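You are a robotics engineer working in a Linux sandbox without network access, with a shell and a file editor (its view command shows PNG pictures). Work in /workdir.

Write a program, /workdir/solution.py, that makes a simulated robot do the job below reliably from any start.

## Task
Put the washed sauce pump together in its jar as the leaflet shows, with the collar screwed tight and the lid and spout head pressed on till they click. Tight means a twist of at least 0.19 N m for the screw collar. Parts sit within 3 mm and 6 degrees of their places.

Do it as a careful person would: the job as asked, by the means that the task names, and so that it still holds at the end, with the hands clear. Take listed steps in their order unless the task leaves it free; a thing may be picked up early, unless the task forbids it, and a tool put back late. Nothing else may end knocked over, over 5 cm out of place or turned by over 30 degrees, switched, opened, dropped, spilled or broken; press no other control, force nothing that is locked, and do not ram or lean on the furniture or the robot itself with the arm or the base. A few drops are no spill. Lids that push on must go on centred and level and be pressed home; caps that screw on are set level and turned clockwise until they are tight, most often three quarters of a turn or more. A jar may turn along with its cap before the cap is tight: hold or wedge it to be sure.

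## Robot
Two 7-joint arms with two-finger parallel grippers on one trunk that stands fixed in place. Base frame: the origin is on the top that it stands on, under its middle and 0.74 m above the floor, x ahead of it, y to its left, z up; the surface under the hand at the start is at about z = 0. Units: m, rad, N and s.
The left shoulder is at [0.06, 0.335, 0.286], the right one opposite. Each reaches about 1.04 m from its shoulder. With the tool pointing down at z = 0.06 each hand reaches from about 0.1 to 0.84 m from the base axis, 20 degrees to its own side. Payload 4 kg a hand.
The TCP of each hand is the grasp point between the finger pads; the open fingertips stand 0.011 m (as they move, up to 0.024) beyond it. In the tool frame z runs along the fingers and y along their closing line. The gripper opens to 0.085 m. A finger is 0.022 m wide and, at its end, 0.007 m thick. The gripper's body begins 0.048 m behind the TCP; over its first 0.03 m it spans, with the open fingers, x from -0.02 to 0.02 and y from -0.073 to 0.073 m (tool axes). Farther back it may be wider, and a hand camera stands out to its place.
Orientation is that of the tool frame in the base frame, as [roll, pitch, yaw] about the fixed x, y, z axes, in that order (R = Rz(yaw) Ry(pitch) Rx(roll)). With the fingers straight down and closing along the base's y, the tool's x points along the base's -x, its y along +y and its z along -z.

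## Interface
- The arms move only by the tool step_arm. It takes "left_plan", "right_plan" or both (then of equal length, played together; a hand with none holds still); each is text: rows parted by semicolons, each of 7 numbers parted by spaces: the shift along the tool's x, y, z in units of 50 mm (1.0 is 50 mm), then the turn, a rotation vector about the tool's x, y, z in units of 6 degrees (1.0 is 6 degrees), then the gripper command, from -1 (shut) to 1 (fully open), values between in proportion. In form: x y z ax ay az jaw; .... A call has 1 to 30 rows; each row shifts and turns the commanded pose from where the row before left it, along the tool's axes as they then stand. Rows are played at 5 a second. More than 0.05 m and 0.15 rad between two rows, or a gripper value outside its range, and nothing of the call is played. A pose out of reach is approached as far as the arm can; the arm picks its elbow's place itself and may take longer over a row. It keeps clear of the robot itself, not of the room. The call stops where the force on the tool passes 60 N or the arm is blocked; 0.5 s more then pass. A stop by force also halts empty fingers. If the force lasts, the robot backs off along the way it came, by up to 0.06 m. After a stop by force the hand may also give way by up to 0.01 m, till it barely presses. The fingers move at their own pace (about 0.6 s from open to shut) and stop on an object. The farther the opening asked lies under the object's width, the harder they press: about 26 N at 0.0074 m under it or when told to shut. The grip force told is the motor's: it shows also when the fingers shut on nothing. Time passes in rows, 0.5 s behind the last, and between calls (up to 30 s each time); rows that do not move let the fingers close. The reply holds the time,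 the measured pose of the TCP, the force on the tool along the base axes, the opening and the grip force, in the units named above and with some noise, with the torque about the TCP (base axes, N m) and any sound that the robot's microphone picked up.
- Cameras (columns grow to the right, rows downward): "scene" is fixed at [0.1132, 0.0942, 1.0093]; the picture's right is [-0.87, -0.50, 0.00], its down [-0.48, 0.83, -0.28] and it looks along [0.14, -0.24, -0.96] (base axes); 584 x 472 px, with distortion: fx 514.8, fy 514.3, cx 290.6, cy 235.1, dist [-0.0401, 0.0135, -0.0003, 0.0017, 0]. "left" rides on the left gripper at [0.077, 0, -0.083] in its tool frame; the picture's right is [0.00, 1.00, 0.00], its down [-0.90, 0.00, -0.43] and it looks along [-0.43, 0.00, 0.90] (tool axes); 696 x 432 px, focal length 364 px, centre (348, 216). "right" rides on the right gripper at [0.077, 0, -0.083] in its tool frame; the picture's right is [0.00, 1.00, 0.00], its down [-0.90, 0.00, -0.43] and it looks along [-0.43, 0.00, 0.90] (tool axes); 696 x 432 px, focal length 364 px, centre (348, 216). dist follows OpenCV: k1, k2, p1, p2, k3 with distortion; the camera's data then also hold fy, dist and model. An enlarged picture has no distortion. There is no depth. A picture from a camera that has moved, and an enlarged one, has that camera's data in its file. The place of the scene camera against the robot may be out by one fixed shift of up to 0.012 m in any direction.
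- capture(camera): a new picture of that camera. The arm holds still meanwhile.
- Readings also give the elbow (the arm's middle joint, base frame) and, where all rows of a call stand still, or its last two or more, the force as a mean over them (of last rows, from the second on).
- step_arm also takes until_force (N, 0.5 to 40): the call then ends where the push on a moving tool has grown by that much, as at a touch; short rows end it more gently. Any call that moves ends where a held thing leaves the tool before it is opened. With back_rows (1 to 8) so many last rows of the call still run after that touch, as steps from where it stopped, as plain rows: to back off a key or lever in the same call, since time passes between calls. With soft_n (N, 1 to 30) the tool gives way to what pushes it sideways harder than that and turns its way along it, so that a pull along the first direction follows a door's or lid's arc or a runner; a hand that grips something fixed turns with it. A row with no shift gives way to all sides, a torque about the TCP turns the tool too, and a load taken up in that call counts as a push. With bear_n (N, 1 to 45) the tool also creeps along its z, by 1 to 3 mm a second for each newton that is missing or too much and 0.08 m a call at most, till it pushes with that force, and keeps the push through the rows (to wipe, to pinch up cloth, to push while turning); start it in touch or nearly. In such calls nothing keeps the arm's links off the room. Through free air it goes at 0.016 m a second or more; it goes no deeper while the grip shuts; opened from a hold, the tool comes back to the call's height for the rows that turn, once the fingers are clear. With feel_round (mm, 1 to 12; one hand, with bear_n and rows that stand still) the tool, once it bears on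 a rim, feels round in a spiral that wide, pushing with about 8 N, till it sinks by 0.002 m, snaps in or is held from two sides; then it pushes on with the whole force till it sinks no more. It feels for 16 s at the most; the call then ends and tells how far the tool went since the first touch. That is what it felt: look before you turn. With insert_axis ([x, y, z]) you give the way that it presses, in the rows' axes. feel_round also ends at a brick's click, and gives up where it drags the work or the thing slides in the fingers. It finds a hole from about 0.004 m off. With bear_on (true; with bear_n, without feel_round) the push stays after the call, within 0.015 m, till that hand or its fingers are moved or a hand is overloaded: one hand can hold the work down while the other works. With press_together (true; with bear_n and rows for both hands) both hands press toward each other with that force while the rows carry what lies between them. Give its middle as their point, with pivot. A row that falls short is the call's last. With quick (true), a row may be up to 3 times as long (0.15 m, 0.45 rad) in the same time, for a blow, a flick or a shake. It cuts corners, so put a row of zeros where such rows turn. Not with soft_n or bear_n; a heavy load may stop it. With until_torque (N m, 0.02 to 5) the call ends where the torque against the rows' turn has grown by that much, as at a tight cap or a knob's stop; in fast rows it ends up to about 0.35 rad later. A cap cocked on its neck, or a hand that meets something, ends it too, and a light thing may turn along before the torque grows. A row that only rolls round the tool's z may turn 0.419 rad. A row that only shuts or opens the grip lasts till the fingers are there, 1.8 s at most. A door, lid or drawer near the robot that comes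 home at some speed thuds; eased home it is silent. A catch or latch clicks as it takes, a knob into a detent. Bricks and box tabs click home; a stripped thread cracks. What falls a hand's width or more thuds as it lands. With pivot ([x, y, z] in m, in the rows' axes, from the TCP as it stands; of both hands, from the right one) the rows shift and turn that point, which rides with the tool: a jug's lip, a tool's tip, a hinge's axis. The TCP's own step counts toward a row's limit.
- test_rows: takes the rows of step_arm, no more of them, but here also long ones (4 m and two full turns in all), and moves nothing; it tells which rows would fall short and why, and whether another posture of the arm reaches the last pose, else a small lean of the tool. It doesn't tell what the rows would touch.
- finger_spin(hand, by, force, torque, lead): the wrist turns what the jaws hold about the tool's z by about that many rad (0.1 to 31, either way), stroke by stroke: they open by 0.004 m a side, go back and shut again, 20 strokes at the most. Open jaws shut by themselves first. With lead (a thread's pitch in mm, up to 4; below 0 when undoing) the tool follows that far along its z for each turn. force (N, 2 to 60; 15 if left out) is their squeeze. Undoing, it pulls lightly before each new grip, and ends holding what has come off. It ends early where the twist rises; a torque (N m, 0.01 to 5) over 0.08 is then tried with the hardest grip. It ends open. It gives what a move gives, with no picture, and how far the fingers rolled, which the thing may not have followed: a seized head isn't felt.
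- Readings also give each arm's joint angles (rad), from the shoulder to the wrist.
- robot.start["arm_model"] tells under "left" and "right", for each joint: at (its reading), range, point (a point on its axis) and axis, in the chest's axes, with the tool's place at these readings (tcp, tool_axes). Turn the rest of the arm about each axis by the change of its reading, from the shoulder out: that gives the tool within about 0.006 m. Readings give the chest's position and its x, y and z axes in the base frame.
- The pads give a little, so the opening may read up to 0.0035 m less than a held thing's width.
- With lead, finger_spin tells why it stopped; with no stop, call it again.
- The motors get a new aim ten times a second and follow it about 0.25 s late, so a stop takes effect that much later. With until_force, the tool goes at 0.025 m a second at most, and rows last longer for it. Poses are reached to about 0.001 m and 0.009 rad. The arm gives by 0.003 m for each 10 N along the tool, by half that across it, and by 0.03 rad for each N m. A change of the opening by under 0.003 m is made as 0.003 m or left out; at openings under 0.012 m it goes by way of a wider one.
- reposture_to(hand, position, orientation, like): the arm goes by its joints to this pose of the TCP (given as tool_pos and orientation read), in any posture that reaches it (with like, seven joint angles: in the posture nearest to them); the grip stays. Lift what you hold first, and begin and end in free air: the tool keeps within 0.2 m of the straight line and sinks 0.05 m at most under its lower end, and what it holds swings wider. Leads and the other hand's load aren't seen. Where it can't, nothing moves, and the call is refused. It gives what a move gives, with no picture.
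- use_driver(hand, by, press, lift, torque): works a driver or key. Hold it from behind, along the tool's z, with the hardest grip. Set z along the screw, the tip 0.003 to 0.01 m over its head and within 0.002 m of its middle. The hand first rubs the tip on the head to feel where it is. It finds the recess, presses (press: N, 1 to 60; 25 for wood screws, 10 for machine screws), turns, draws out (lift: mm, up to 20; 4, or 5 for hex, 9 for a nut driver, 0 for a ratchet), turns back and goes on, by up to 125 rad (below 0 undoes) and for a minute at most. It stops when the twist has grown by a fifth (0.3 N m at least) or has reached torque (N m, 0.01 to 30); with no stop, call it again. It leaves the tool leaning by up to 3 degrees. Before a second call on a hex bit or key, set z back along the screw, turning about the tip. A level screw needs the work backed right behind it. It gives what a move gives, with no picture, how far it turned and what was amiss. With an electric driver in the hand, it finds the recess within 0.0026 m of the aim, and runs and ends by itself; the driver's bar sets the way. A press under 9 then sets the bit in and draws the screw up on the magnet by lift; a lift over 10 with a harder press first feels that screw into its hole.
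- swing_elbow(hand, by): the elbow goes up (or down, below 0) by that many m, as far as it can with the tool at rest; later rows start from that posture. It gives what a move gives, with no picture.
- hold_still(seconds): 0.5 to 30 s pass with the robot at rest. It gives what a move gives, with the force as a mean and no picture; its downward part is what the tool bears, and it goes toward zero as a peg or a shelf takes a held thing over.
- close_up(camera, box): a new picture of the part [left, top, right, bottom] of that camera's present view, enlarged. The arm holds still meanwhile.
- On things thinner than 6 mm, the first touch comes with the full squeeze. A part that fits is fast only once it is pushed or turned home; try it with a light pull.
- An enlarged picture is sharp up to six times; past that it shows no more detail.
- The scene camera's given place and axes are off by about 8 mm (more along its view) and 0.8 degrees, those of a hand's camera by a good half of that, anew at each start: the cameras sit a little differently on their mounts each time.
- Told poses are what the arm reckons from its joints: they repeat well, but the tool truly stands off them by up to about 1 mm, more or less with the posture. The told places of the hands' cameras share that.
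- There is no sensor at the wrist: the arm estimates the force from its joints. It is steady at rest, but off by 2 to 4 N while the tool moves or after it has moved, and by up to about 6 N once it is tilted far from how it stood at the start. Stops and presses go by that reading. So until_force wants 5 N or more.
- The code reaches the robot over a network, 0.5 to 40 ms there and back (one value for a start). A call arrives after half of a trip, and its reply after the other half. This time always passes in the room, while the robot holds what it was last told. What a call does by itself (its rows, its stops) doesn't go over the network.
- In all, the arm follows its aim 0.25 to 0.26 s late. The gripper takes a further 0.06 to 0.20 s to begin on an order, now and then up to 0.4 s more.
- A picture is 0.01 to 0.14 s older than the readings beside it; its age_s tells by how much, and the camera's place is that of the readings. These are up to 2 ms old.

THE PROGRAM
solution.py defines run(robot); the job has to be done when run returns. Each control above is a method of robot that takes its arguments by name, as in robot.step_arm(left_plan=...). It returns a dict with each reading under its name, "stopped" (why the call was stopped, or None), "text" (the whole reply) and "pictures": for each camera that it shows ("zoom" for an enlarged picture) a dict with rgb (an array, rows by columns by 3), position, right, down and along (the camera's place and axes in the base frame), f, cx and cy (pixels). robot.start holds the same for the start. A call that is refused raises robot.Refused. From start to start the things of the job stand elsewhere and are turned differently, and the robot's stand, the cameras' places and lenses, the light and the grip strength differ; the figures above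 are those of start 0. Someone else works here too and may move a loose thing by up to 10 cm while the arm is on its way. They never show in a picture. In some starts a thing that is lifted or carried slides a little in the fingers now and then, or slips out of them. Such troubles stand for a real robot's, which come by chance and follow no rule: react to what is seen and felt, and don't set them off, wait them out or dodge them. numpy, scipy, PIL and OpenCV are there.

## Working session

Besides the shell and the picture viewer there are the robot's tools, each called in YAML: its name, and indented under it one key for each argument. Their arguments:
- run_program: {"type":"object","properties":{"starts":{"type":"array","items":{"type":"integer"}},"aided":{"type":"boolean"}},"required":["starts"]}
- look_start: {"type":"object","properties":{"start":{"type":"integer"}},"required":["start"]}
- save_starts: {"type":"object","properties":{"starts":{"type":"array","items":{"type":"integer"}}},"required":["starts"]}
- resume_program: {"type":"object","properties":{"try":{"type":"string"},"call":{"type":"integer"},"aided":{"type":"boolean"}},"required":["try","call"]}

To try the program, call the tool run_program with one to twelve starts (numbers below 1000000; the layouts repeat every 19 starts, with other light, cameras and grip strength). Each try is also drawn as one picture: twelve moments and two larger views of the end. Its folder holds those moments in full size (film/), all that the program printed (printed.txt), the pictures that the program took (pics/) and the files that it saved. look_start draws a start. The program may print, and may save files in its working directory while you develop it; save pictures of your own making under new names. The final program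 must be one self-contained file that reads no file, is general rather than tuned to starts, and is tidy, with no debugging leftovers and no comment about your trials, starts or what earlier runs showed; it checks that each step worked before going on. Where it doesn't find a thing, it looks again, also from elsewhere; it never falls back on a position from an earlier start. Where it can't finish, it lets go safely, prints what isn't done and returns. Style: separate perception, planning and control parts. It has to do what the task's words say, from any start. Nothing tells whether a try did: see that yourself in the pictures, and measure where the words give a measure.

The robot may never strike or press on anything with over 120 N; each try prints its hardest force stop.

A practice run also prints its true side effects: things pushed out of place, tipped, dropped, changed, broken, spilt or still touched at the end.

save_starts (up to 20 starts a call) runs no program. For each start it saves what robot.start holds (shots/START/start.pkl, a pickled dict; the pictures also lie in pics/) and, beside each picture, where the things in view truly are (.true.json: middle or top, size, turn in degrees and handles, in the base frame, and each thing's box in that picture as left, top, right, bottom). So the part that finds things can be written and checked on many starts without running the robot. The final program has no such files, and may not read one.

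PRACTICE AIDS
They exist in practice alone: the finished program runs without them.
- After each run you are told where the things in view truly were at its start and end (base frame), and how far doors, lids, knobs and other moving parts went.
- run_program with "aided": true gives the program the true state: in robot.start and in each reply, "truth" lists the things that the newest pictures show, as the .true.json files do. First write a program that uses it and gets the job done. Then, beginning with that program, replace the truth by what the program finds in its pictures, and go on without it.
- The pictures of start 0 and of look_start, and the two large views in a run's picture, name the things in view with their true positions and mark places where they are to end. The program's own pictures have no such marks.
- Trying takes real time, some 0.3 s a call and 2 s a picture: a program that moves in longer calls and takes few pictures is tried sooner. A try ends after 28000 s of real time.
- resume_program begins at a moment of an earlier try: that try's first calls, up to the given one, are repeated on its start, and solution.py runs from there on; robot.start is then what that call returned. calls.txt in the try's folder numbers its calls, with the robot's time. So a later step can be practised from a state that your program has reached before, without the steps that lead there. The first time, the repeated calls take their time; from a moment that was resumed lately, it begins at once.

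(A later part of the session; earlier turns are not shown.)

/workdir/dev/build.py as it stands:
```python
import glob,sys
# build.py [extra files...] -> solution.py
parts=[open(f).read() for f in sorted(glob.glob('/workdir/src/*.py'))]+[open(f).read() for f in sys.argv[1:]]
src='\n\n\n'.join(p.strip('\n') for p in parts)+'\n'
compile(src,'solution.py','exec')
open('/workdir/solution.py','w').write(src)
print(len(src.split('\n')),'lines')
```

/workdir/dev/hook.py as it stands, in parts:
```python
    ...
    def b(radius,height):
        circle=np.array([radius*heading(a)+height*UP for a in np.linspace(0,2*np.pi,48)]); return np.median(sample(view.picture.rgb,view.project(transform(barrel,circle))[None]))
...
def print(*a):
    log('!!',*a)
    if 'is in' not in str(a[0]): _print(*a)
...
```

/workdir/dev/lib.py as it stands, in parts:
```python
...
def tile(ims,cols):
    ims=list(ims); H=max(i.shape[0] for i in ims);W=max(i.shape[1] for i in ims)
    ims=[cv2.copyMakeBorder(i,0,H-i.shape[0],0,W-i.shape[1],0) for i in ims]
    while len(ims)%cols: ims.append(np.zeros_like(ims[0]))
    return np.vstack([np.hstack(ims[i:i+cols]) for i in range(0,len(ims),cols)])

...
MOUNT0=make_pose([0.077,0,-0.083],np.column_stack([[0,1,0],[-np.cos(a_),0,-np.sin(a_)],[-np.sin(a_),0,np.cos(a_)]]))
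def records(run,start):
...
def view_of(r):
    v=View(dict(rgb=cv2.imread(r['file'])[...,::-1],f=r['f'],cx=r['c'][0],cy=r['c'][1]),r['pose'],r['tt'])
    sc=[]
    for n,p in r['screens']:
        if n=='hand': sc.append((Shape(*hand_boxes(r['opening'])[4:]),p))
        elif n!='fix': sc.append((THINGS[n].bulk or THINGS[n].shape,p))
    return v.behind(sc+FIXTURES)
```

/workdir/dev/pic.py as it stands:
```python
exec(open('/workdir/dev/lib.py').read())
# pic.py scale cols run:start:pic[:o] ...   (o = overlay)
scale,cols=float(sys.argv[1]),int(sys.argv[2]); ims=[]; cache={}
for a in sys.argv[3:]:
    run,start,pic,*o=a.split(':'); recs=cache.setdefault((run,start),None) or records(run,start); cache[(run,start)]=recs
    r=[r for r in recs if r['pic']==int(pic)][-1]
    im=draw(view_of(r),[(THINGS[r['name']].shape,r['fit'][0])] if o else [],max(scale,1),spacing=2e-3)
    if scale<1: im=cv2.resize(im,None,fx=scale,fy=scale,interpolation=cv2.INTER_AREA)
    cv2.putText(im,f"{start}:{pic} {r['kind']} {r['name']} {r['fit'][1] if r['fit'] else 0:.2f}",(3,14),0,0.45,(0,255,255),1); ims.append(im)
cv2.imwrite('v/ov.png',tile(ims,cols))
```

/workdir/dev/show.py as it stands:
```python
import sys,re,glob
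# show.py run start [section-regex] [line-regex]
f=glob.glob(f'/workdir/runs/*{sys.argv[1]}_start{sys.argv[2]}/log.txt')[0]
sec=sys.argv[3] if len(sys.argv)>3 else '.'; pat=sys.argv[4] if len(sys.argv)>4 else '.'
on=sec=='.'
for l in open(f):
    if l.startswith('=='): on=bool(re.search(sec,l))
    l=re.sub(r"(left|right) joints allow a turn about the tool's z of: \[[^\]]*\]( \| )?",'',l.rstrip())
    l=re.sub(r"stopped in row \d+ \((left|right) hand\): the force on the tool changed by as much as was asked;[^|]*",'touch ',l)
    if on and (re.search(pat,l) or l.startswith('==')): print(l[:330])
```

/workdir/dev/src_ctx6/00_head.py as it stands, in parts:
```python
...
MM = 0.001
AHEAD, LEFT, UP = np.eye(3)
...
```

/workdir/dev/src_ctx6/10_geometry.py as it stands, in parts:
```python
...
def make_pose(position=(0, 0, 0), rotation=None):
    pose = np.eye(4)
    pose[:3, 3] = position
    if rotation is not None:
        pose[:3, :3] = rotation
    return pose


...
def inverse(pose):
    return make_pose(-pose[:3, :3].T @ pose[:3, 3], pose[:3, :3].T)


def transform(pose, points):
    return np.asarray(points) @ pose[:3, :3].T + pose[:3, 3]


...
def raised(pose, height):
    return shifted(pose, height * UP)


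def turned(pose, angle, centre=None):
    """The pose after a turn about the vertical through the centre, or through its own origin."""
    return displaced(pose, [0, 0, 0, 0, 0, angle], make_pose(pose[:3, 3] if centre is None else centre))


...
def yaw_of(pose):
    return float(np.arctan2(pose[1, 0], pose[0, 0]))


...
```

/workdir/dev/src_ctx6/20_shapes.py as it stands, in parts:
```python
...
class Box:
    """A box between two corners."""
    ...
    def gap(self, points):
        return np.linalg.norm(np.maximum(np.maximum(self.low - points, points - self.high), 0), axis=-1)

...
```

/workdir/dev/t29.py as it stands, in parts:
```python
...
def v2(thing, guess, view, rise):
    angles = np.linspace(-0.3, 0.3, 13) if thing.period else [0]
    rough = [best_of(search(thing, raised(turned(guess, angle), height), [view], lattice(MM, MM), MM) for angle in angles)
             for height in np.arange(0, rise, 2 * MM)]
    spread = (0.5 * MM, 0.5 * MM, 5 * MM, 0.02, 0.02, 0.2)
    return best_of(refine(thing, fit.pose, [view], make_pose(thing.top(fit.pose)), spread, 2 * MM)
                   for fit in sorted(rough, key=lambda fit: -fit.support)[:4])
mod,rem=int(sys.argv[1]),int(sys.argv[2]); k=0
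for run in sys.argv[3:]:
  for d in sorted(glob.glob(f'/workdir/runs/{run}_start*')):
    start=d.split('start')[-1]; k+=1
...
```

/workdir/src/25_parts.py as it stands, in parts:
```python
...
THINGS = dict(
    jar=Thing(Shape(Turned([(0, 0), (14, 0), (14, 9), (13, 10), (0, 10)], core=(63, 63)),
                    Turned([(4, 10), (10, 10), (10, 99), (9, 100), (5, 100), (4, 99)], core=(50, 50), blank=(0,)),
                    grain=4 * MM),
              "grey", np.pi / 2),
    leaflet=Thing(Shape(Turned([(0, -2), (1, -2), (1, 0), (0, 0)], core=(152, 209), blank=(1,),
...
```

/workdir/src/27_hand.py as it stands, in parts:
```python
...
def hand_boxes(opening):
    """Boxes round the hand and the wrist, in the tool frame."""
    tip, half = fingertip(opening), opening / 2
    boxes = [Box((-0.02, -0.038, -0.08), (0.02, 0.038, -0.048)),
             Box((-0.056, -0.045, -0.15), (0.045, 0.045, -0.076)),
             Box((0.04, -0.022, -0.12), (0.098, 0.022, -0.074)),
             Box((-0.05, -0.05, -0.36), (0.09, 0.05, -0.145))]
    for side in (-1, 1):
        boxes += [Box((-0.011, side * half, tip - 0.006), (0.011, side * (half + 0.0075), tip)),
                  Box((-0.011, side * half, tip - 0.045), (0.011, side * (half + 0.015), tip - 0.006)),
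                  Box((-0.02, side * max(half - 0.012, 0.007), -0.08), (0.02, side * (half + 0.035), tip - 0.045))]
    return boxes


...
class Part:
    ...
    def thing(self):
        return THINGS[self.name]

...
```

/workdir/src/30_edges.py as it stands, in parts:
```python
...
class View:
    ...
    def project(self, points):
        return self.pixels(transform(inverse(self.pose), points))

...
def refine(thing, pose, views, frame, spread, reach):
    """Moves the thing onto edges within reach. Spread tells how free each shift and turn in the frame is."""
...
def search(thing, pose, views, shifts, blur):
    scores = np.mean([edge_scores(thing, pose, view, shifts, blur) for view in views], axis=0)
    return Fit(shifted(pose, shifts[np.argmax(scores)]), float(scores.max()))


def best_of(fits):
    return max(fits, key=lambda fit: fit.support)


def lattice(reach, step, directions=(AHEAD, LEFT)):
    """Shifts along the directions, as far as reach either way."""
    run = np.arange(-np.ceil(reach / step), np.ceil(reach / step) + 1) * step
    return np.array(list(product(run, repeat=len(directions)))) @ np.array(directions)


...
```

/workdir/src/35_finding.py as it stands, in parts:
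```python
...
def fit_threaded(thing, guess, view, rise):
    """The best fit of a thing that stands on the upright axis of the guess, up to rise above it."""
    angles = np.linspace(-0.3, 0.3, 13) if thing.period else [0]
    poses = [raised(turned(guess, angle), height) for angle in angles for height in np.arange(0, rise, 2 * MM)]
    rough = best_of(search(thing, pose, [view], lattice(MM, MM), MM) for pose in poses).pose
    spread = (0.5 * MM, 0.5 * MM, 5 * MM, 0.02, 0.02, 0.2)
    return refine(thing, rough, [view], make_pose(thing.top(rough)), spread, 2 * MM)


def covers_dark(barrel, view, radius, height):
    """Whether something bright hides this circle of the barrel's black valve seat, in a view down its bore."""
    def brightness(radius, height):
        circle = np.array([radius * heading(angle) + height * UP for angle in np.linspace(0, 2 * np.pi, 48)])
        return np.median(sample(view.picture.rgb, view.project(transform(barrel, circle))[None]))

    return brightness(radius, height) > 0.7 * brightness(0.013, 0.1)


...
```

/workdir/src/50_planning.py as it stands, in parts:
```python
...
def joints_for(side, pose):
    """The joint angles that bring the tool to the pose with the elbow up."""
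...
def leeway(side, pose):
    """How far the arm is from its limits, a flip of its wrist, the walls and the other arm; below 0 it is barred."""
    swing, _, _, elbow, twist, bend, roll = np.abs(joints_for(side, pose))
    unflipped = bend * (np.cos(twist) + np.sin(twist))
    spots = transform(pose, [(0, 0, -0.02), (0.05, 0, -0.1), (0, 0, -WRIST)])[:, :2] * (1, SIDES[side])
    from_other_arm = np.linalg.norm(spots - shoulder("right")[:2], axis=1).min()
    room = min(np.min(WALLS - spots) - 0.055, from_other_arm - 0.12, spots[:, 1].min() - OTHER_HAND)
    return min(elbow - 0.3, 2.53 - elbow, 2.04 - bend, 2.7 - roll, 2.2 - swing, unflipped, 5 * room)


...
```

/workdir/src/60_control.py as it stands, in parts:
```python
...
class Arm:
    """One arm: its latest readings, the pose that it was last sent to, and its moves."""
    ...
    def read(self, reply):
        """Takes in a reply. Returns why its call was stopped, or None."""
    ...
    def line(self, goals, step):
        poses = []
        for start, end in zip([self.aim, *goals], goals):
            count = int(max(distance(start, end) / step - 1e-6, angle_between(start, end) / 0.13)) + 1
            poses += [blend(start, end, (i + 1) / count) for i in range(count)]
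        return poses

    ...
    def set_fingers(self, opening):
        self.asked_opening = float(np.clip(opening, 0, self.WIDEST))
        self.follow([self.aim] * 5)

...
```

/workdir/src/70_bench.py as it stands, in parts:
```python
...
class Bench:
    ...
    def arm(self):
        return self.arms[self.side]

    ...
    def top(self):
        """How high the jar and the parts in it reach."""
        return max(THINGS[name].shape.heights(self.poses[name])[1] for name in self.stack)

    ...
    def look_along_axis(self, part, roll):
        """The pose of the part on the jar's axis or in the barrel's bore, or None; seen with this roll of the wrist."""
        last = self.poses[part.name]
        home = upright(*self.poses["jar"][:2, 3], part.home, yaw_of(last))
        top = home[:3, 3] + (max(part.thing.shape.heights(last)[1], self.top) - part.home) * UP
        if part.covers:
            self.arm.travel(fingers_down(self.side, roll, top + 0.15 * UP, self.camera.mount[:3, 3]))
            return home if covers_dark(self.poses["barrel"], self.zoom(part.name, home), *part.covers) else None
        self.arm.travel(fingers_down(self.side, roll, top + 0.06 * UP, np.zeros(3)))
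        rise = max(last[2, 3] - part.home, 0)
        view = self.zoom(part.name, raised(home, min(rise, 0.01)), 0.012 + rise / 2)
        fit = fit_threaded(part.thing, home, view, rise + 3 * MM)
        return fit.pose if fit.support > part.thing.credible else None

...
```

```bash
cd /workdir && for s in 52 54 51; do python3 dev/show.py 029 $s spout | grep -v ' hold \| repo ' | cut -c1-200 | tail -28; echo; done
```

```text
   F fit_resting spout pic 627 sup 0.65 d -0.2 0.1 -0.0 err 0.9 0.0 -0.5 tilt 0.6/0 dyaw -0.7 cpu 0.2
  628 step r t1197.1 p 370.2 8.5 214.2 F 0.9 -1.3 -1.7 Tz 0.110 w 57.9 g 0  spout:334 11 196 y-94 t0
   F fit_resting spout pic 630 sup 0.68 d -0.9 -0.4 -0.5 err -0.0 -0.4 -1.0 tilt 0.5/0 dyaw -0.5 cpu 0.1
  631 step r t1199.0 p 369.3 7.9 214.7 F 0.4 -1.2 -1.5 Tz 0.090 w 57.9 g 0  spout:334 11 196 y-94 t0
  632 step r t1200.9 p 369.4 8.0 215.1 F 0.3 -1.0 -1.2 Tz 0.070 w 38.1 g 32  spout:333 8 196 y-91 t2
  634 step r t1203.2 p 368.9 8.0 215.1 F 1.5 -0.3 -2.0 Tz 0.100 w 38.1 g 33  spout:334 16 196 y-103 t2
  635 step r t1204.9 p 368.9 8.1 215.1 F 1.3 -0.2 -2.4 Tz 0.070 w 58.2 g 0  spout:335 16 196 y-103 t1
  636 step r t1206.2 p 368.7 7.6 261.3 F 1.5 -0.2 -2.5 Tz 0.030 w 58.2 g 0  spout:335 16 196 y-103 t1
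  637 step r t1207.2 p 369.6 8.1 320.5 F 2.0 -1.4 -2.9 Tz -0.020 w 58.2 g 0  spout:335 16 196 y-103 t1
  639 step r t1209.3 p 370.7 8.8 271.5 F 0.6 -1.7 -1.9 Tz 0.160 w 58.2 g 0  spout:335 16 196 y-103 t1
   F fit_threaded spout pic 641 sup 0.67 d -0.8 -3.0 -0.4 err 0.7 -0.3 -0.4 tilt 0.6/1 dyaw 0.3 cpu 0.2
   F plan_insertion spout left pitch 0.01/0.00 cost 0.07 open 0.058 to [0.3706 0.009  0.2182] cpu 0.0
  642 step r t1212.0 p 370.3 8.4 321.0 F 0.0 0.0 -3.2 Tz 0.060 w 58.2 g 0  spout:335 16 196 y-103 t1
  644 step l t1217.5 p 329.9 440.2 379.8 F -1.8 -1.1 0.6 Tz 0.100 w 58.2 g 0  spout:335 16 196 y-103 t1
  646 step l t1222.1 p 370.0 7.1 264.7 F -0.9 -0.3 -1.7 Tz 0.170 w 58.2 g 0  spout:335 16 196 y-103 t1
   F fit_resting spout pic 648 sup 0.69 d -0.3 0.2 -0.3 err 0.4 -0.1 -0.6 tilt 0.9/1 dyaw 0.4 cpu 0.2
  649 step l t1224.2 p 370.0 7.4 215.1 F -0.9 -0.9 0.3 Tz 0.180 w 58.2 g 0  spout:335 16 196 y-103 t1
   F fit_resting spout pic 651 sup 0.73 d 0.2 -0.1 0.1 err 0.6 -0.2 -0.5 tilt 1.1/1 dyaw 0.6 cpu 0.2
  652 step l t1226.1 p 370.0 7.4 215.0 F -1.0 -0.8 0.1 Tz 0.190 w 58.2 g 0  spout:335 16 196 y-103 t1
  653 step l t1228.0 p 370.8 7.9 215.2 F -1.2 -1.2 0.2 Tz 0.100 w 38.1 g 33  spout:335 16 196 y-103 t1
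  655 step l t1230.1 p 370.8 7.9 215.2 F -1.6 -0.9 -0.5 Tz 0.220 w 38.1 g 32  spout:336 18 196 y-106 t1
  656 step l t1232.0 p 370.8 7.9 215.1 F -1.7 -0.8 -0.5 Tz 0.220 w 58.2 g 0  spout:336 18 196 y-106 t1
  657 step l t1233.3 p 370.3 8.4 261.6 F -0.8 0.2 -0.8 Tz -0.040 w 58.2 g 0  spout:336 18 196 y-106 t1
  658 step l t1234.3 p 369.9 7.7 320.0 F -2.1 -0.6 -1.4 Tz 0.030 w 58.2 g 0  spout:336 18 196 y-106 t1
  660 step l t1236.0 p 370.5 9.1 270.9 F -1.6 -0.5 -0.7 Tz 0.160 w 58.2 g 0  spout:336 18 196 y-106 t1
   F fit_threaded spout pic 662 sup 0.71 d -0.4 -0.8 -0.3 err 0.1 -0.2 -0.3 tilt 1.9/1 dyaw 0.3 cpu 0.2
!! The spout is in.
  663 step l t1238.2 p 370.4 9.0 320.5 F -1.8 -0.7 -0.6 Tz -0.050 w 58.2 g 0  spout:336 18 196 y-106 t1

   F fit_resting spout pic 539 sup 0.64 d 4.9 -5.0 -0.4 err 0.0 0.6 0.2 tilt 0.5/0 dyaw -0.7 cpu 0.2
  540 step l t1104.2 p 413.1 28.3 215.2 F 1.0 1.5 0.1 Tz 0.190 w 58.5 g 0  spout:392 -1 196 y-35 t0
   F fit_resting spout pic 542 sup 0.68 d 0.1 0.3 -0.5 err 0.1 0.9 -0.3 tilt 0.4/0 dyaw -0.7 cpu 0.2
  543 step l t1106.1 p 412.9 28.3 215.5 F 1.0 1.3 0.1 Tz 0.150 w 58.5 g 0  spout:392 -1 196 y-35 t0
  544 step l t1108.0 p 412.9 28.3 215.6 F 1.0 1.4 0.3 Tz 0.170 w 37.5 g 40  spout:392 -1 196 y-35 t0
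  546 step l t1110.4 p 413.1 28.4 215.6 F 0.1 -1.3 0.3 Tz 0.230 w 37.5 g 41  spout:398 -4 196 y-24 t0
  547 step l t1112.3 p 413.1 28.4 215.6 F 0.3 -1.1 0.3 Tz 0.190 w 58.0 g 0  spout:398 -4 196 y-24 t0
  548 step l t1113.6 p 412.3 29.1 262.5 F 1.6 0.1 -0.8 Tz -0.050 w 58.0 g 0  spout:398 -4 196 y-24 t0
  549 step l t1114.6 p 413.0 28.7 320.1 F 3.1 0.6 -0.4 Tz 0.060 w 58.0 g 0  spout:398 -4 196 y-24 t0
  551 step l t1116.5 p 412.4 29.3 272.2 F 2.0 -0.1 1.3 Tz 0.150 w 58.0 g 0  spout:398 -4 196 y-24 t0
   F fit_threaded spout pic 553 sup 0.65 d 0.9 -0.7 -0.1 err 0.4 0.1 -0.1 tilt 0.4/0 dyaw -0.7 cpu 0.2
   F plan_insertion spout right pitch 0.01/0.00 cost 0.09 open 0.058 to [0.4122 0.0289 0.2181] cpu 0.0
  554 step l t1119.2 p 412.6 29.0 320.3 F 2.0 -0.3 0.2 Tz 0.120 w 58.0 g 0  spout:398 -4 196 y-24 t0
  556 step r t1127.2 p 329.7 -439.8 379.9 F 0.2 -1.0 0.4 Tz 0.170 w 58.0 g 0  spout:398 -4 196 y-24 t0
  558 step r t1132.2 p 413.5 27.9 265.9 F 0.5 -1.1 0.9 Tz 0.010 w 58.0 g 0  spout:398 -4 196 y-24 t0
   F fit_resting spout pic 560 sup 0.66 d 0.7 -0.3 -0.1 err 1.1 -0.2 -0.1 tilt 0.2/0 dyaw -0.4 cpu 0.2
  561 step r t1134.4 p 413.4 28.2 215.4 F -0.4 -1.3 0.6 Tz 0.220 w 58.0 g 0  spout:398 -4 196 y-24 t0
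   F fit_resting spout pic 563 sup 0.71 d -0.8 0.1 -0.5 err 0.4 -0.1 -0.7 tilt 0.2/0 dyaw -0.4 cpu 0.2
  564 step r t1136.4 p 413.0 27.9 215.5 F -0.3 -0.9 0.5 Tz 0.190 w 58.0 g 0  spout:398 -4 196 y-24 t0
  565 step r t1138.3 p 413.0 27.8 215.7 F -0.3 -0.8 0.7 Tz 0.210 w 38.1 g 40  spout:398 -4 196 y-24 t1
  567 step r t1140.7 p 413.0 27.9 215.8 F -2.0 -0.9 0.9 Tz 0.200 w 38.1 g 40  spout:392 -1 196 y-35 t1
  568 step r t1142.6 p 413.0 27.9 215.7 F -1.6 -0.8 1.1 Tz 0.160 w 58.5 g 0  spout:392 0 196 y-35 t1
  569 step r t1143.9 p 412.7 27.7 262.2 F -0.6 -0.6 0.9 Tz 0.030 w 58.5 g 0  spout:392 0 196 y-35 t1
  570 step r t1144.8 p 412.9 27.8 320.8 F -0.7 -2.5 0.4 Tz 0.060 w 58.5 g 0  spout:392 0 196 y-35 t1
  572 step r t1147.0 p 411.7 28.6 272.6 F -1.3 -0.5 0.6 Tz 0.240 w 58.5 g 0  spout:392 0 196 y-35 t1
   F fit_threaded spout pic 574 sup 0.67 d 0.9 -0.4 -0.2 err 0.4 -0.2 -0.2 tilt 0.3/1 dyaw -0.9 cpu 0.2
!! The spout is in.
  575 step r t1149.2 p 412.3 28.7 320.5 F -0.8 -2.5 -0.6 Tz -0.100 w 58.5 g 0  spout:392 0 196 y-35 t1

  505 step l t1029.2 p 423.3 107.7 235.1 F -2.6 5.0 22.4 Tz -0.060 w 0.0 g 28 {'until_force': 28} spout:409 74 196 y-24 t1
  506 step l t1030.1 p 421.4 108.7 275.1 F -1.0 2.1 -1.5 Tz -0.250 w 0.0 g 31  spout:407 75 196 y-24 t0
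   F felt spout force 28 off -1.3
  507 step l t1031.0 p 421.5 108.6 320.1 F 0.4 3.9 -2.8 Tz -0.030 w 0.0 g 31  spout:407 75 196 y-24 t0
  509 step l t1032.7 p 420.7 107.8 271.0 F -0.6 3.4 -1.3 Tz -0.180 w 0.0 g 31  spout:407 75 196 y-24 t0
   F fit_threaded spout pic 511 sup 0.58 d 10.5 -2.4 -0.5 err 9.7 -1.3 -0.5 tilt 0.7/0 dyaw 16.7 cpu 0.2
   F plan_insertion spout left pitch 0.01/0.00 cost 0.06 open 0.058 to [0.421  0.1083 0.2166] cpu 0.0
  512 step l t1036.7 p 420.8 107.8 270.9 F 0.4 3.5 -1.0 Tz -0.230 w 58.1 g 0  spout:407 75 196 y-24 t0
  513 step l t1037.6 p 420.5 108.0 320.0 F -0.6 3.2 -2.4 Tz -0.260 w 58.1 g 0  spout:407 75 196 y-24 t0
  515 step l t1046.0 p 420.8 108.7 263.7 F 0.9 2.7 -2.8 Tz -0.140 w 58.1 g 0  spout:407 75 196 y-24 t0
   F fit_resting spout pic 517 sup 0.45 d -7.5 1.4 -0.5 err 2.3 0.1 -0.9 tilt 0.7/0 dyaw 3.3 cpu 0.2
!! spout: it is no longer where it was seen
  518 step l t1048.2 p 420.9 108.8 320.2 F -0.9 2.8 -1.0 Tz -0.090 w 58.1 g 0  spout:407 75 196 y-24 t0
   F fit_resting lid pic 521 sup 0.90 d 0.5 0.1 -0.6 err 0.5 0.4 -0.6 tilt 0.1/0 dyaw -0.3 cpu 0.5
  523 step l t1058.0 p 420.9 108.4 271.4 F -0.5 3.3 0.4 Tz -0.030 w 58.1 g 0  spout:407 75 196 y-24 t0
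   F fit_threaded spout pic 525 sup 0.71 d -10.6 3.1 -1.4 err -0.6 1.5 -1.4 tilt 0.8/0 dyaw -0.6 cpu 0.2
  526 step l t1061.6 p 420.8 108.5 271.6 F 0.2 2.7 -0.1 Tz -0.070 w 0.0 g 30  spout:407 75 196 y-24 t0
  527 step l t1062.5 p 420.9 108.6 320.3 F -0.3 2.7 -1.9 Tz 0.160 w 0.0 g 30  spout:407 75 196 y-24 t0
  529 step l t1064.3 p 421.3 108.3 249.3 F -1.7 2.4 1.0 Tz -0.190 w 0.0 g 30  spout:407 75 196 y-24 t0
  530 step l t1065.3 p 421.2 108.3 239.6 F 0.4 3.0 1.2 Tz -0.020 w 0.0 g 31 {'until_force': 8} spout:407 75 196 y-24 t0
  531 step l t1069.4 p 422.6 107.5 235.3 F -1.9 4.0 21.0 Tz -0.210 w 0.0 g 28 {'until_force': 28} spout:408 73 195 y-24 t1
  532 step l t1070.3 p 421.0 109.6 275.7 F 0.5 2.3 -2.5 Tz -0.140 w 0.0 g 31  spout:407 75 196 y-24 t0
   F felt spout force 28 off -1.1
  533 step l t1071.2 p 420.9 108.7 321.4 F 1.9 2.9 -1.3 Tz -0.280 w 0.0 g 30  spout:407 75 196 y-24 t0
  535 step l t1072.9 p 421.6 108.1 270.2 F -0.7 4.2 -0.2 Tz -0.010 w 0.0 g 31  spout:407 75 196 y-24 t0
   F fit_threaded spout pic 537 sup 0.74 d -0.3 -0.2 -2.0 err -0.5 1.1 -2.0 tilt 0.6/0 dyaw -0.6 cpu 0.2
!! The spout is in.
  538 step l t1075.1 p 421.7 108.3 320.4 F 0.0 3.2 -2.3 Tz -0.200 w 0.0 g 30  spout:407 75 196 y-24 t0
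```

```bash
cd /workdir && export OMP_NUM_THREADS=1 && python3 dev/pic.py 1 3 029:52:600:o 029:54:532:o 029:51:511:o 029:52:620:o 029:54:553:o 029:51:525:o; for r in 020 021 024 027 029; do grep -h "fit_threaded spout" runs/${r}_start*/log.txt | sed 's/.*sup/sup/' | awk '{print $2, $(NF-2)}' | tr '\n' ';'; echo; done
```

```text
0.72 -0.4;0.72 0.5;
0.68 -0.0;0.63 -4.3;0.68 -0.1;
0.69 0.3;0.72 0.2;0.62 -0.4;0.69 -0.2;0.71 0.1;0.68 7.2;0.68 -0.2;0.73 -0.0;0.61 0.6;0.69 0.1;
0.62 -0.1;0.63 0.1;0.69 -0.5;0.65 -0.6;0.68 0.2;0.71 0.1;0.66 -0.3;0.61 16.1;0.71 0.2;0.70 0.4;0.68 0.1;0.74 -0.0;0.66 0.2;0.68 -0.0;
0.59 0.5;0.65 0.4;0.67 -0.6;0.70 -0.7;0.67 -0.2;0.73 -0.2;0.65 -0.5;0.58 16.7;0.71 -0.6;0.74 -0.6;0.73 0.6;0.70 -12.0;0.67 -0.4;0.67 0.3;0.71 0.3;0.65 0.5;0.69 0.5;0.66 -0.8;0.62 -12.7;0.65 -0.7;0.67 -0.9;0.64 0.3;0.65 0.4;
```

View /workdir/v/ov.png

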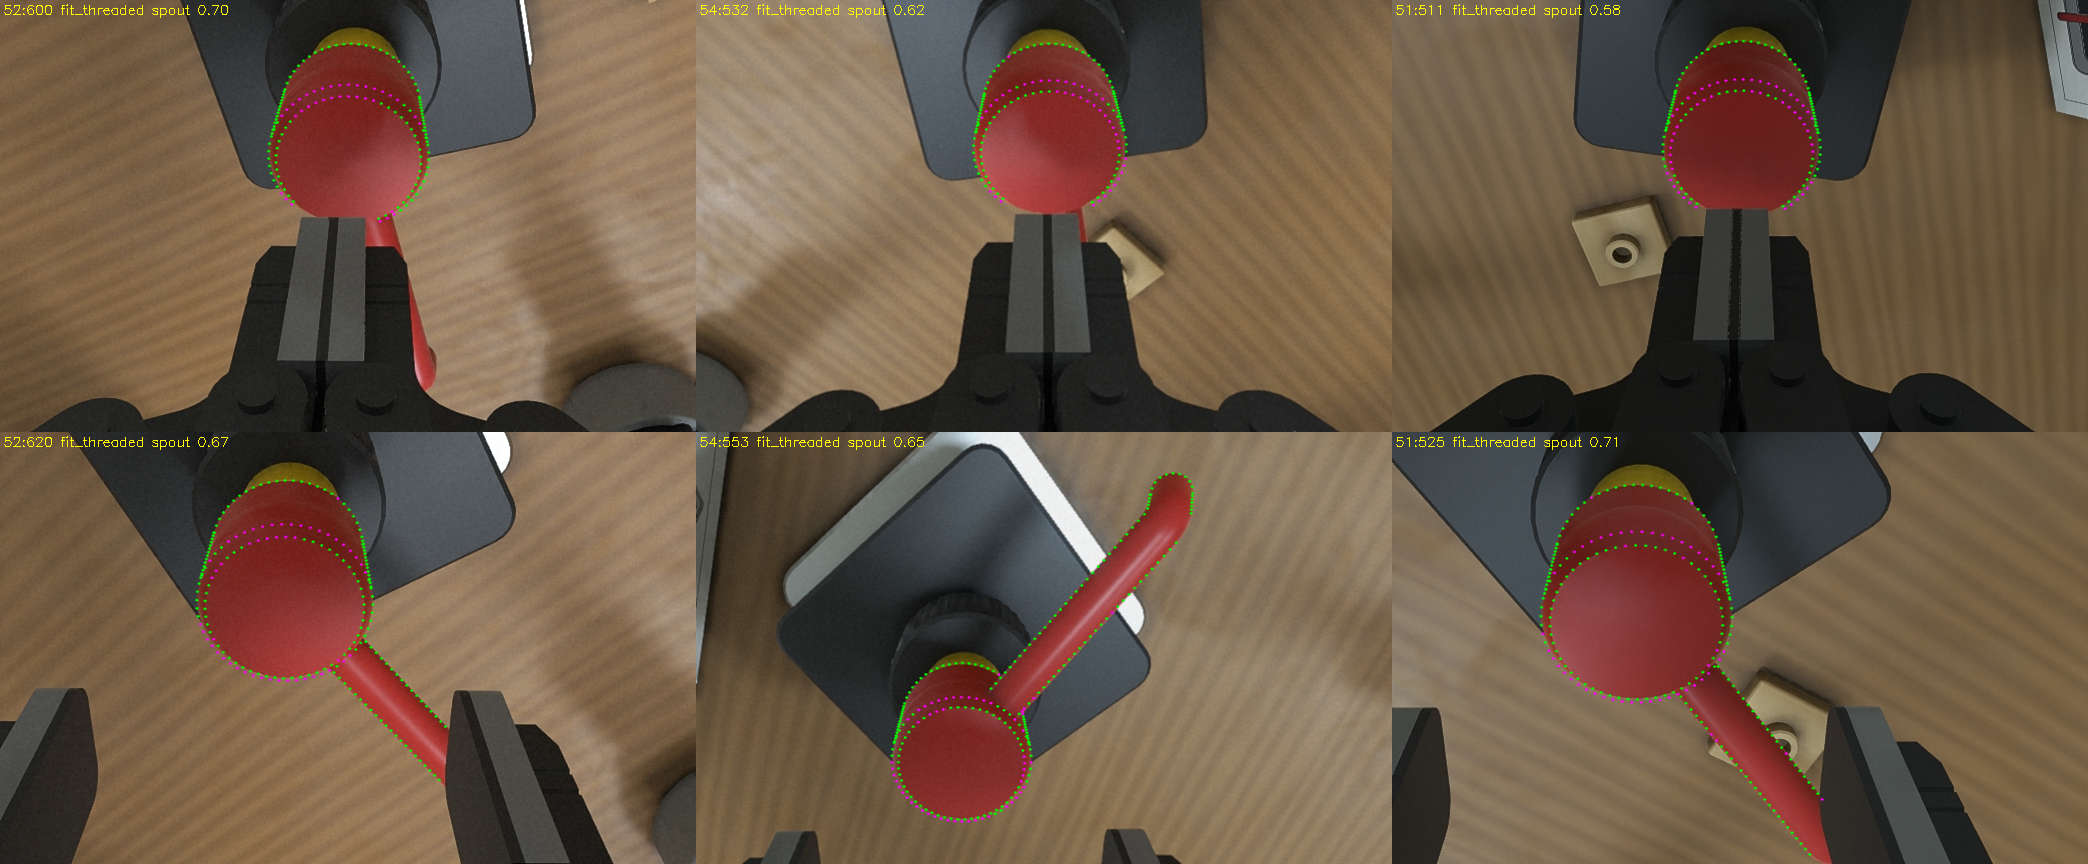

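```bash
cd /workdir && export OMP_NUM_THREADS=1 && python3 - <<'EOF'
import re
p='src/35_finding.py'; s=open(p).read()
old=s[s.index('    poses = [raised(turned(guess, angle), height) for angle'):s.index('def covers_dark')]
new='''    rough = [best_of(search(thing, raised(turned(guess, angle), height), [view], lattice(MM, MM), MM)
                     for angle in angles) for height in np.arange(0, rise, 2 * MM)]
    spread = (0.5 * MM, 0.5 * MM, 5 * MM, 0.02, 0.02, 0.2)
    return best_of(refine(thing, fit.pose, [view], make_pose(thing.top(fit.pose)), spread, 2 * MM)
                   for fit in sorted(rough, key=lambda fit: -fit.support)[:4])


'''
s=s.replace(old,new); open(p,'w').write(s)
p='src/70_bench.py'; s=open(p).read()
s=s.replace('''top + 0.06 * UP, np.zeros(3)))
''','''top + 0.06 * UP, np.zeros(3)))
        self.arm.set_fingers(Arm.WIDEST)
''')
open(p,'w').write(s)
EOF
cat > /tmp/x.py <<'EOF'
exec(open('/workdir/dev/lib.py').read())
recs=records('029','55'); r=[r for r in recs if r['pic']==225][0]
cam=r['pose']; tool=cam@inverse(MOUNT0); print(tool, np.degrees(yaw_of(tool)))
print([(n,np.round(p[:3,3],3),round(np.degrees(yaw_of(p)))) for n,p in r['screens']])
tool=raised(tool,0.0326-tool[2,3]); tool[:2,3]=0.2324,0.195
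for n,p in r['screens']:
    if n in THINGS:
        pts=transform(inverse(tool),transform(p,THINGS[n].shape.surface)); print(n,[round(b.gap(pts).min()*1e3) for b in hand_boxes(0.038)])
print(joints_for('right',tool),leeway('right',tool))
EOF
python3 /tmp/x.py; ls runs/029_start55/film | head -20; grep -n "^22[3-7] " runs/029_start55/calls.txt; grep -n -B3 -A3 "met something" runs/024_start36/log.txt | cut -c1-200
```

```text
[[ 0.5094  0.8605  0.0008  0.2344]
 [ 0.8605 -0.5094  0.0056  0.1986]
 [ 0.0052 -0.0021 -1.      0.0755]
 [ 0.      0.      0.      1.    ]] 59.3739905305099
[('hand', array([0.232, 0.195, 0.078]), 60), ('fix', array([0.06 , 0.335, 0.   ]), 0), ('fix', array([ 0.06 , -0.335,  0.   ]), 0), ('fix', array([0., 0., 0.]), 0), ('jar', array([ 0.363,  0.127, -0.001]), -156), ('leaflet', array([0.585, 0.044, 0.   ]), 0), ('lid', array([0.363, 0.127, 0.092]), -66), ('spout', array([0.232, 0.381, 0.   ]), -56), ('bush', array([ 0.194, -0.068,  0.   ]), -2), ('ring', array([ 0.509,  0.08 , -0.   ]), 0), ('collar', array([ 0.518,  0.195, -0.   ]), -1), ('barrel', array([0.363, 0.127, 0.014]), 24), ('rest', array([ 0.309, -0.086, -0.   ]), 2), ('spring', array([ 0.35 , -0.351, -0.   ]), -94), ('plunger', array([ 0.385, -0.014, -0.   ]), -1)]
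jar [29, 24, 60, 81, 64, 65, 70, 19, 14, 13]
leaflet [322, 313, 306, 319, 366, 366, 355, 327, 321, 303]
lid [28, 21, 59, 74, 120, 96, 73, 90, 54, 12]
spout [124, 123, 109, 161, 122, 116, 102, 162, 162, 151]
bush [223, 200, 290, 242, 244, 244, 233, 226, 224, 214]
ring [254, 256, 276, 284, 304, 304, 293, 258, 251, 233]
collar [219, 210, 213, 226, 269, 269, 255, 229, 223, 202]
barrel [89, 80, 107, 86, 150, 150, 133, 104, 97, 73]
rest [233, 214, 296, 254, 267, 267, 256, 236, 232, 217]
spring [507, 477, 565, 490, 552, 552, 537, 521, 516, 496]
plunger [210, 193, 253, 206, 261, 261, 249, 218, 211, 193]
[ 1.256   0.879  -0.      1.4326 -0.0013  0.8244 -0.2189] 0.31266761239436625
00_0s.png
01_45s.png
02_74s.png
03_123s.png
04_172s.png
05_262s.png
06_348s.png
07_487s.png
08_669s.png
09_896s.png
10_994s.png
11_1105s.png
223:223 472.1 s step_arm
224:224 473.1 s hold_still
225:225 473.1 s close_up
226:226 476.1 s step_arm
227:227 478.6 s step_arm
278-  252 hold r t511.9 p 232.4 195.6 74.8 F 0.4 1.1 -0.8 Tz 0.100 w 38.4 g 0  ball:232 195 9 y-68 t0  
279-   F fit_resting ball pic 253 sup 0.84 d -0.5 0.4 -0.2 err -0.3 0.5 -1.5 tilt 0.1/0 cpu 0.1
280-  254 step r t514.8 p 229.6 196.7 34.2 F -1.6 3.1 -1.5 Tz -0.020 w 38.4 g 0 {'until_force': 10} ball:232 195 9 y-68 t0 STOP touch 
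281:!! ball: the hand met something on its way down
282-  255 step r t517.2 p 232.5 193.7 321.7 F 1.0 0.1 -1.5 Tz 0.110 w 38.4 g 0  ball:232 195 9 y-68 t0  
283-  256 repo r t522.0 p 329.9 -439.8 380.6 F 0.3 1.2 -2.3 Tz 0.060 w 38.4 g 0  ball:232 195 9 y-68 t0  
284-  257 repo l t526.0 p 362.5 126.7 320.4 F 0.1 -1.0 -0.4 Tz -0.100 w 62.4 g 0  ball:232 195 9 y-68 t0  
```

```bash
cd /workdir && export OMP_NUM_THREADS=1 && python3 - <<'EOF'
p='src/27_hand.py'; s=open(p).read()
old='''(0.02, side * (half + 0.035), tip - 0.045))]
'''
new='''(0.02, side * (half + 0.035), tip - 0.045)),
                  Box((-0.014, side * 0.03, -0.097), (0.014, side * (0.052 + half / 2), tip - 0.052)),
                  Box((-0.014, side * 0.03, -0.097), (0.014, side * (0.065 + half / 5), tip - 0.071))]
'''
assert old in s; open(p,'w').write(s.replace(old,new))
EOF
cat > /tmp/x.py <<'EOF'
exec(open('/workdir/dev/lib.py').read())
ims=[]; want=[0.0,0.018,0.038,0.06]
for run,start in [('029','55'),('029','52'),('029','51'),('029','50')]:
    for r in records(run,start):
        if r['kind']=='wide' and r['file'] and r['opening'] is not None:
            for w in list(want):
                if abs(r['opening']-w)<0.005:
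                    want.remove(w); V=view_of(r); tool=[p for n,p in r['screens'] if n=='hand'][0]
                    im=np.clip(V.picture.rgb[...,::-1]*1.8,0,255).astype(np.uint8).copy()
                    for k,b in enumerate(hand_boxes(r['opening'])[4:]):
                        c=b.corners; px=V.project(transform(tool,c))
                        for i in range(8):
                            for j in range(i):
                                if (np.abs(c[i]-c[j])>1e-6).sum()==1: cv2.line(im,tuple(px[i].astype(int)),tuple(px[j].astype(int)),(0,255,0) if k%5<3 else (0,0,255),1)
                    ims.append(im)
cv2.imwrite('v/ov.png',tile(ims,2)); print(want)
EOF
python3 /tmp/x.py
```

```text
[0.0]
```

View /workdir/v/ov.png

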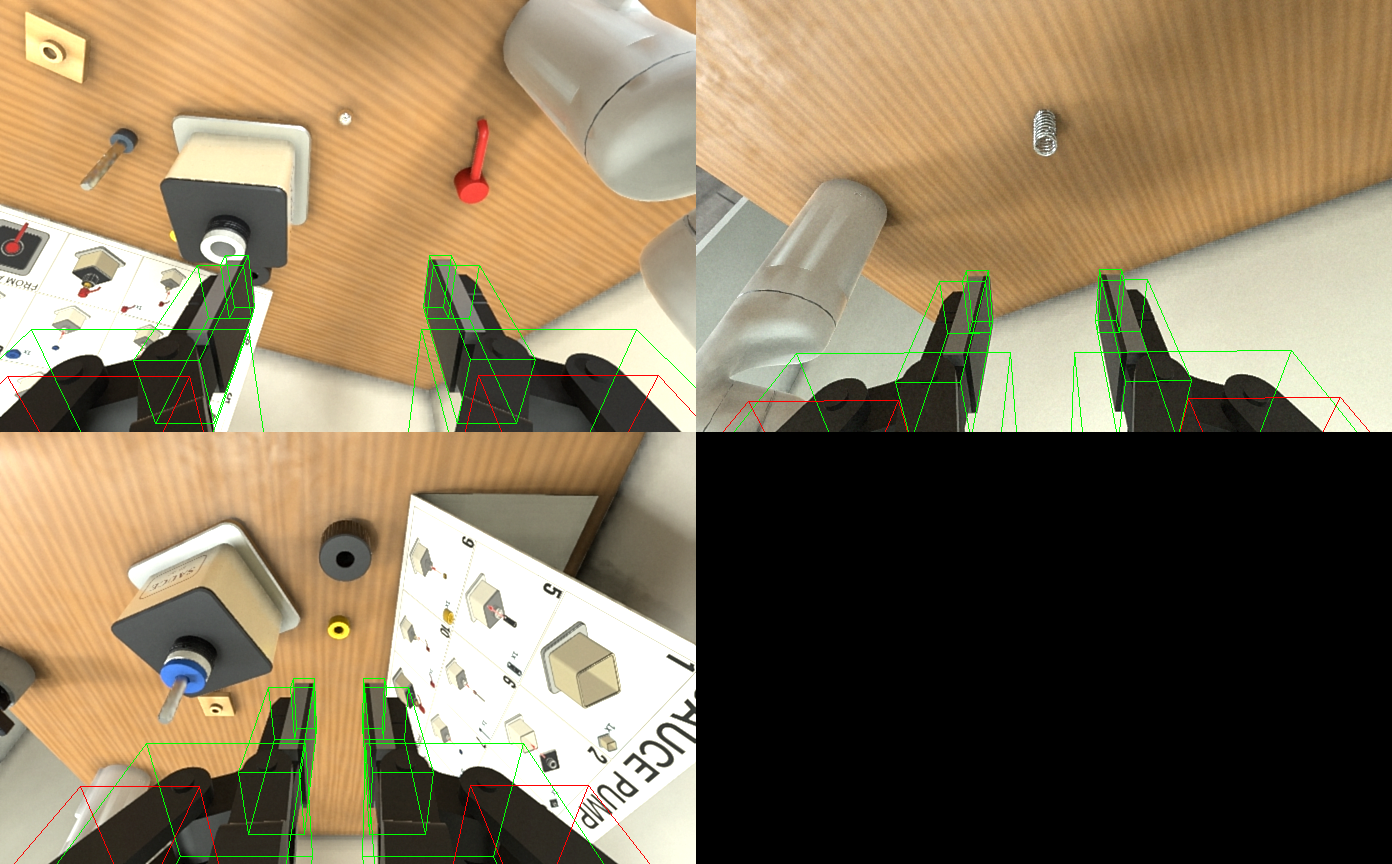

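```bash
cd /workdir && export OMP_NUM_THREADS=1 && sed -i 's/from_other_arm - 0.12,/from_other_arm - 0.135,/' src/50_planning.py && cat dev/t28.py dev/t21.py && cd dev && time python3 t28.py 2>&1 | tail -40 | cut -c1-220
```

```text
from fallen import *
for s in range(19):
    out=[]
    for k,part in enumerate(PARTS):
        B=scene(s,k)
        if part.name not in B.poses: continue
        pose=B.poses[part.name]; ob=B.obstacles(part.name); G=grasps(part,pose,ob); plan=plan_insertion(part,pose,G,ob,B.poses['jar'],B.top)
        if not plan: out.append(part.name+' NONE')
        elif plan[0].cost>0.5: out.append(f"{part.name} {plan[0].side[0]} p{np.arccos(min(-plan[0].tool[2,2],1)):.2f} c{plan[0].cost:.1f}")
    print(s,out,flush=True)
from fallen import *
import collections
cases=pickle.load(open('dev/cases.pkl','rb')); sel=sys.argv[1].split(','); mod=int(sys.argv[2]); rem=int(sys.argv[3])
res=collections.defaultdict(collections.Counter); T=collections.defaultdict(list)
def settle(th,pose):
    c=[upright(*th.middle(pose)[:2],0,y)@lie for lie in th.lies for y in np.radians(np.arange(0,360,2))]
    if th is THINGS['spout']: return min(c,key=lambda p:np.linalg.norm(p[:3,2]-pose[:3,2])+.1*np.linalg.norm(p[:3,1]-pose[:3,1]))
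    return th.on_table(pose)
def gap(B,a,b): return cKDTree(transform(B.poses[a],THINGS[a].shape.surface)).query(transform(B.poses[b],THINGS[b].shape.samples))[0].min()
for i,(s,k,pose) in enumerate(cases):
    part=PARTS[k]
    if (part.name not in sel and sel!=['all'] and str(i) not in sel) or i%mod!=rem: continue
    B=scene(s,k); steps=''; t0=time.time(); p0=pose
    for _ in range(6):
        B.poses[part.name]=pose; ob=B.obstacles(part.name); G=grasps(part,pose,ob)
        if is_standing(pose): plan=plan_insertion(part,pose,G,ob,B.poses['jar'],B.top); c='I'
        else: plan=plan_righting(part,pose,G,ob); c='R'
        if not plan: plan=plan_shift(part,pose,G,ob); c='S'
        if not plan:
            for o in [o for o in PARTS[k+1:] if o.name in B.poses and gap(B,o.name,part.name)<0.04]:
                q=B.poses[o.name]; ob2=B.obstacles(o.name); pl=plan_shift(o,q,grasps(o,q,ob2),ob2)
                if pl: B.poses[o.name]=pl[1]@inverse(pl[0].tool)@q; steps+='N'; break
            else: steps+='x' if G else 'X'; break
            continue
        steps+=c
        if c=='I': break
        pose=settle(part.thing,plan[1]@inverse(plan[0].tool)@pose)
    res[part.name][steps]+=1; T[part.name].append(time.time()-t0)
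    if steps[-1]!='I' or len(steps)>4:
        m=part.thing.middle(p0); B.poses[part.name]=p0; near=min((n for n in B.poses if n!=part.name),key=lambda n:gap(B,n,part.name))
        print(i,s,part.name,steps,np.round(m,3),np.round(p0[:3,2],2),near,flush=True)
for n in res: print(n,dict(res[n]),f'{np.mean(T[n]):.1f} {np.max(T[n]):.1f}')
0 ['plunger r p0.35 c1.3', 'bush r p0.35 c1.5']
1 []
2 ['lid r p0.00 c0.6', 'spout l p0.20 c0.7']
3 ['lid r p0.00 c0.5', 'spring r p0.35 c1.5']
4 ['lid l p0.35 c1.1']
5 ['plunger l p0.00 c1.0', 'spout l p0.35 c1.2']
6 ['ball l p0.20 c0.8']
7 ['lid r p0.00 c0.5', 'ball r p0.35 c1.3']
8 ['lid r p0.00 c0.7', 'ball r p0.20 c0.8', 'collar l p0.50 c1.6', 'ring r p0.20 c0.8']
9 ['plunger r p0.35 c1.5']
10 ['lid r p0.00 c0.6', 'barrel r p0.50 c1.9', 'bush r p0.20 c0.8', 'collar l p0.35 c1.4']
11 ['lid l p0.35 c1.1', 'spring r p0.35 c1.5']
12 ['lid l p0.35 c1.2', 'spout l p0.20 c0.8']
13 ['bush l p0.00 c0.6', 'collar l p0.35 c1.3']
14 ['ball r p0.20 c1.0']
15 ['ball r p0.20 c0.8', 'collar l p0.20 c1.1', 'ring l p0.00 c0.5']
16 ['bush r p0.35 c1.2', 'spout r p0.00 c0.6']
17 ['ball r p0.00 c1.1', 'spout l p0.35 c1.2']
18 ['bush r p0.50 c1.9', 'ring r p0.20 c0.9']
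real	4m24.038s
user	4m22.997s
sys	0m0.079s
```

```bash
cd /workdir && export OMP_NUM_THREADS=1 && (timeout 560 python3 dev/t21.py all 8 1 > /tmp/a.txt 2>&1 & timeout 560 python3 dev/t21.py all 8 4 > /tmp/b.txt 2>&1; wait); cat /tmp/a.txt /tmp/b.txt; cat dev/drop.py
```

```text
barrel {'RI': 9, 'SRI': 3} 7.5 13.8
spring {'RI': 10} 5.7 10.0
bush {'RI': 2, 'SRI': 2} 5.6 8.9
lid {'I': 3} 1.9 2.8
ball {'I': 7} 3.0 10.7
plunger {'RI': 6, 'SRI': 3} 6.8 14.1
spout {'RSRI': 2, 'RRI': 2} 14.2 17.3
ring {'RI': 4} 5.3 6.8
collar {'RSRI': 2, 'RRI': 2, 'RI': 2} 11.1 18.1
barrel {'RI': 9, 'SRI': 3} 7.7 12.5
spring {'RI': 7, 'SRI': 3} 7.6 14.5
collar {'RI': 5, 'RRI': 1} 5.7 8.0
bush {'SRI': 1, 'RI': 1, 'RRI': 2} 7.5 9.1
lid {'I': 2} 1.3 1.6
ball {'I': 6, 'NNI': 1} 4.8 22.9
plunger {'SRI': 2, 'RI': 7} 7.5 16.3
spout {'SRI': 2, 'RRI': 2, 'RSRI': 1} 11.6 15.1
ring {'SRI': 1, 'RI': 3} 6.9 14.8
# ---- test only: lets parts fall on purpose, to practise the recovery ----
_rng=[None]; _done=set(); DROP=dict(lid=.25,barrel=.6,ball=.3,spring=.6,plunger=.6,bush=.4,collar=.5,ring=.4,spout=.5)
_carry=Assembly.carry
def _dropping_carry(self,part,goal):
    if _rng[0] is None: _rng[0]=np.random.default_rng(int(abs(_S['robot'].start['left_tool_pos'][0])*1e5)+SEED)
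    rng=_rng[0]
    if part.name not in _done:
        _done.add(part.name)
        if rng.random()<DROP[part.name]:
            boxes=loaded_hand(self.grasp,self.hold)
            path=route(self.arm.side,raised(self.arm.aim,.03),goal,boxes,self.bench.obstacles(part.name))
            if path:
                rows=self.arm.line(path,self.CARRY_STEP); k=int(rng.uniform(6,len(rows)-2)) if rng.random()<.5 else int(rng.uniform(5,12))
                k=min(k,len(rows)-2,26); log('!! TEST DROP',part.name,k,len(rows))
                arm=self.arm; poses=[arm.aim]+rows[:k+3]; plan=[]
                for i,(a,b) in enumerate(zip(poses,poses[1:])):
                    arm.asked_opening=0 if i<k-1 else self.grasp.width+.012; plan.append(arm.row(a,b))
                arm.read(arm.robot.step_arm(**{arm.side+'_plan':'; '.join(plan)})); arm.aim=arm.pose
                arm.set_fingers(0); raise Trouble('test drop')
    return _carry(self,part,goal)
Assembly.carry=_dropping_carry
SEED=0
```

```bash
cd /workdir && cp -r src dev/src_ctx8 && python3 dev/build.py dev/spy.py dev/hook.py dev/drop.py
```

```text
2101 lines
```

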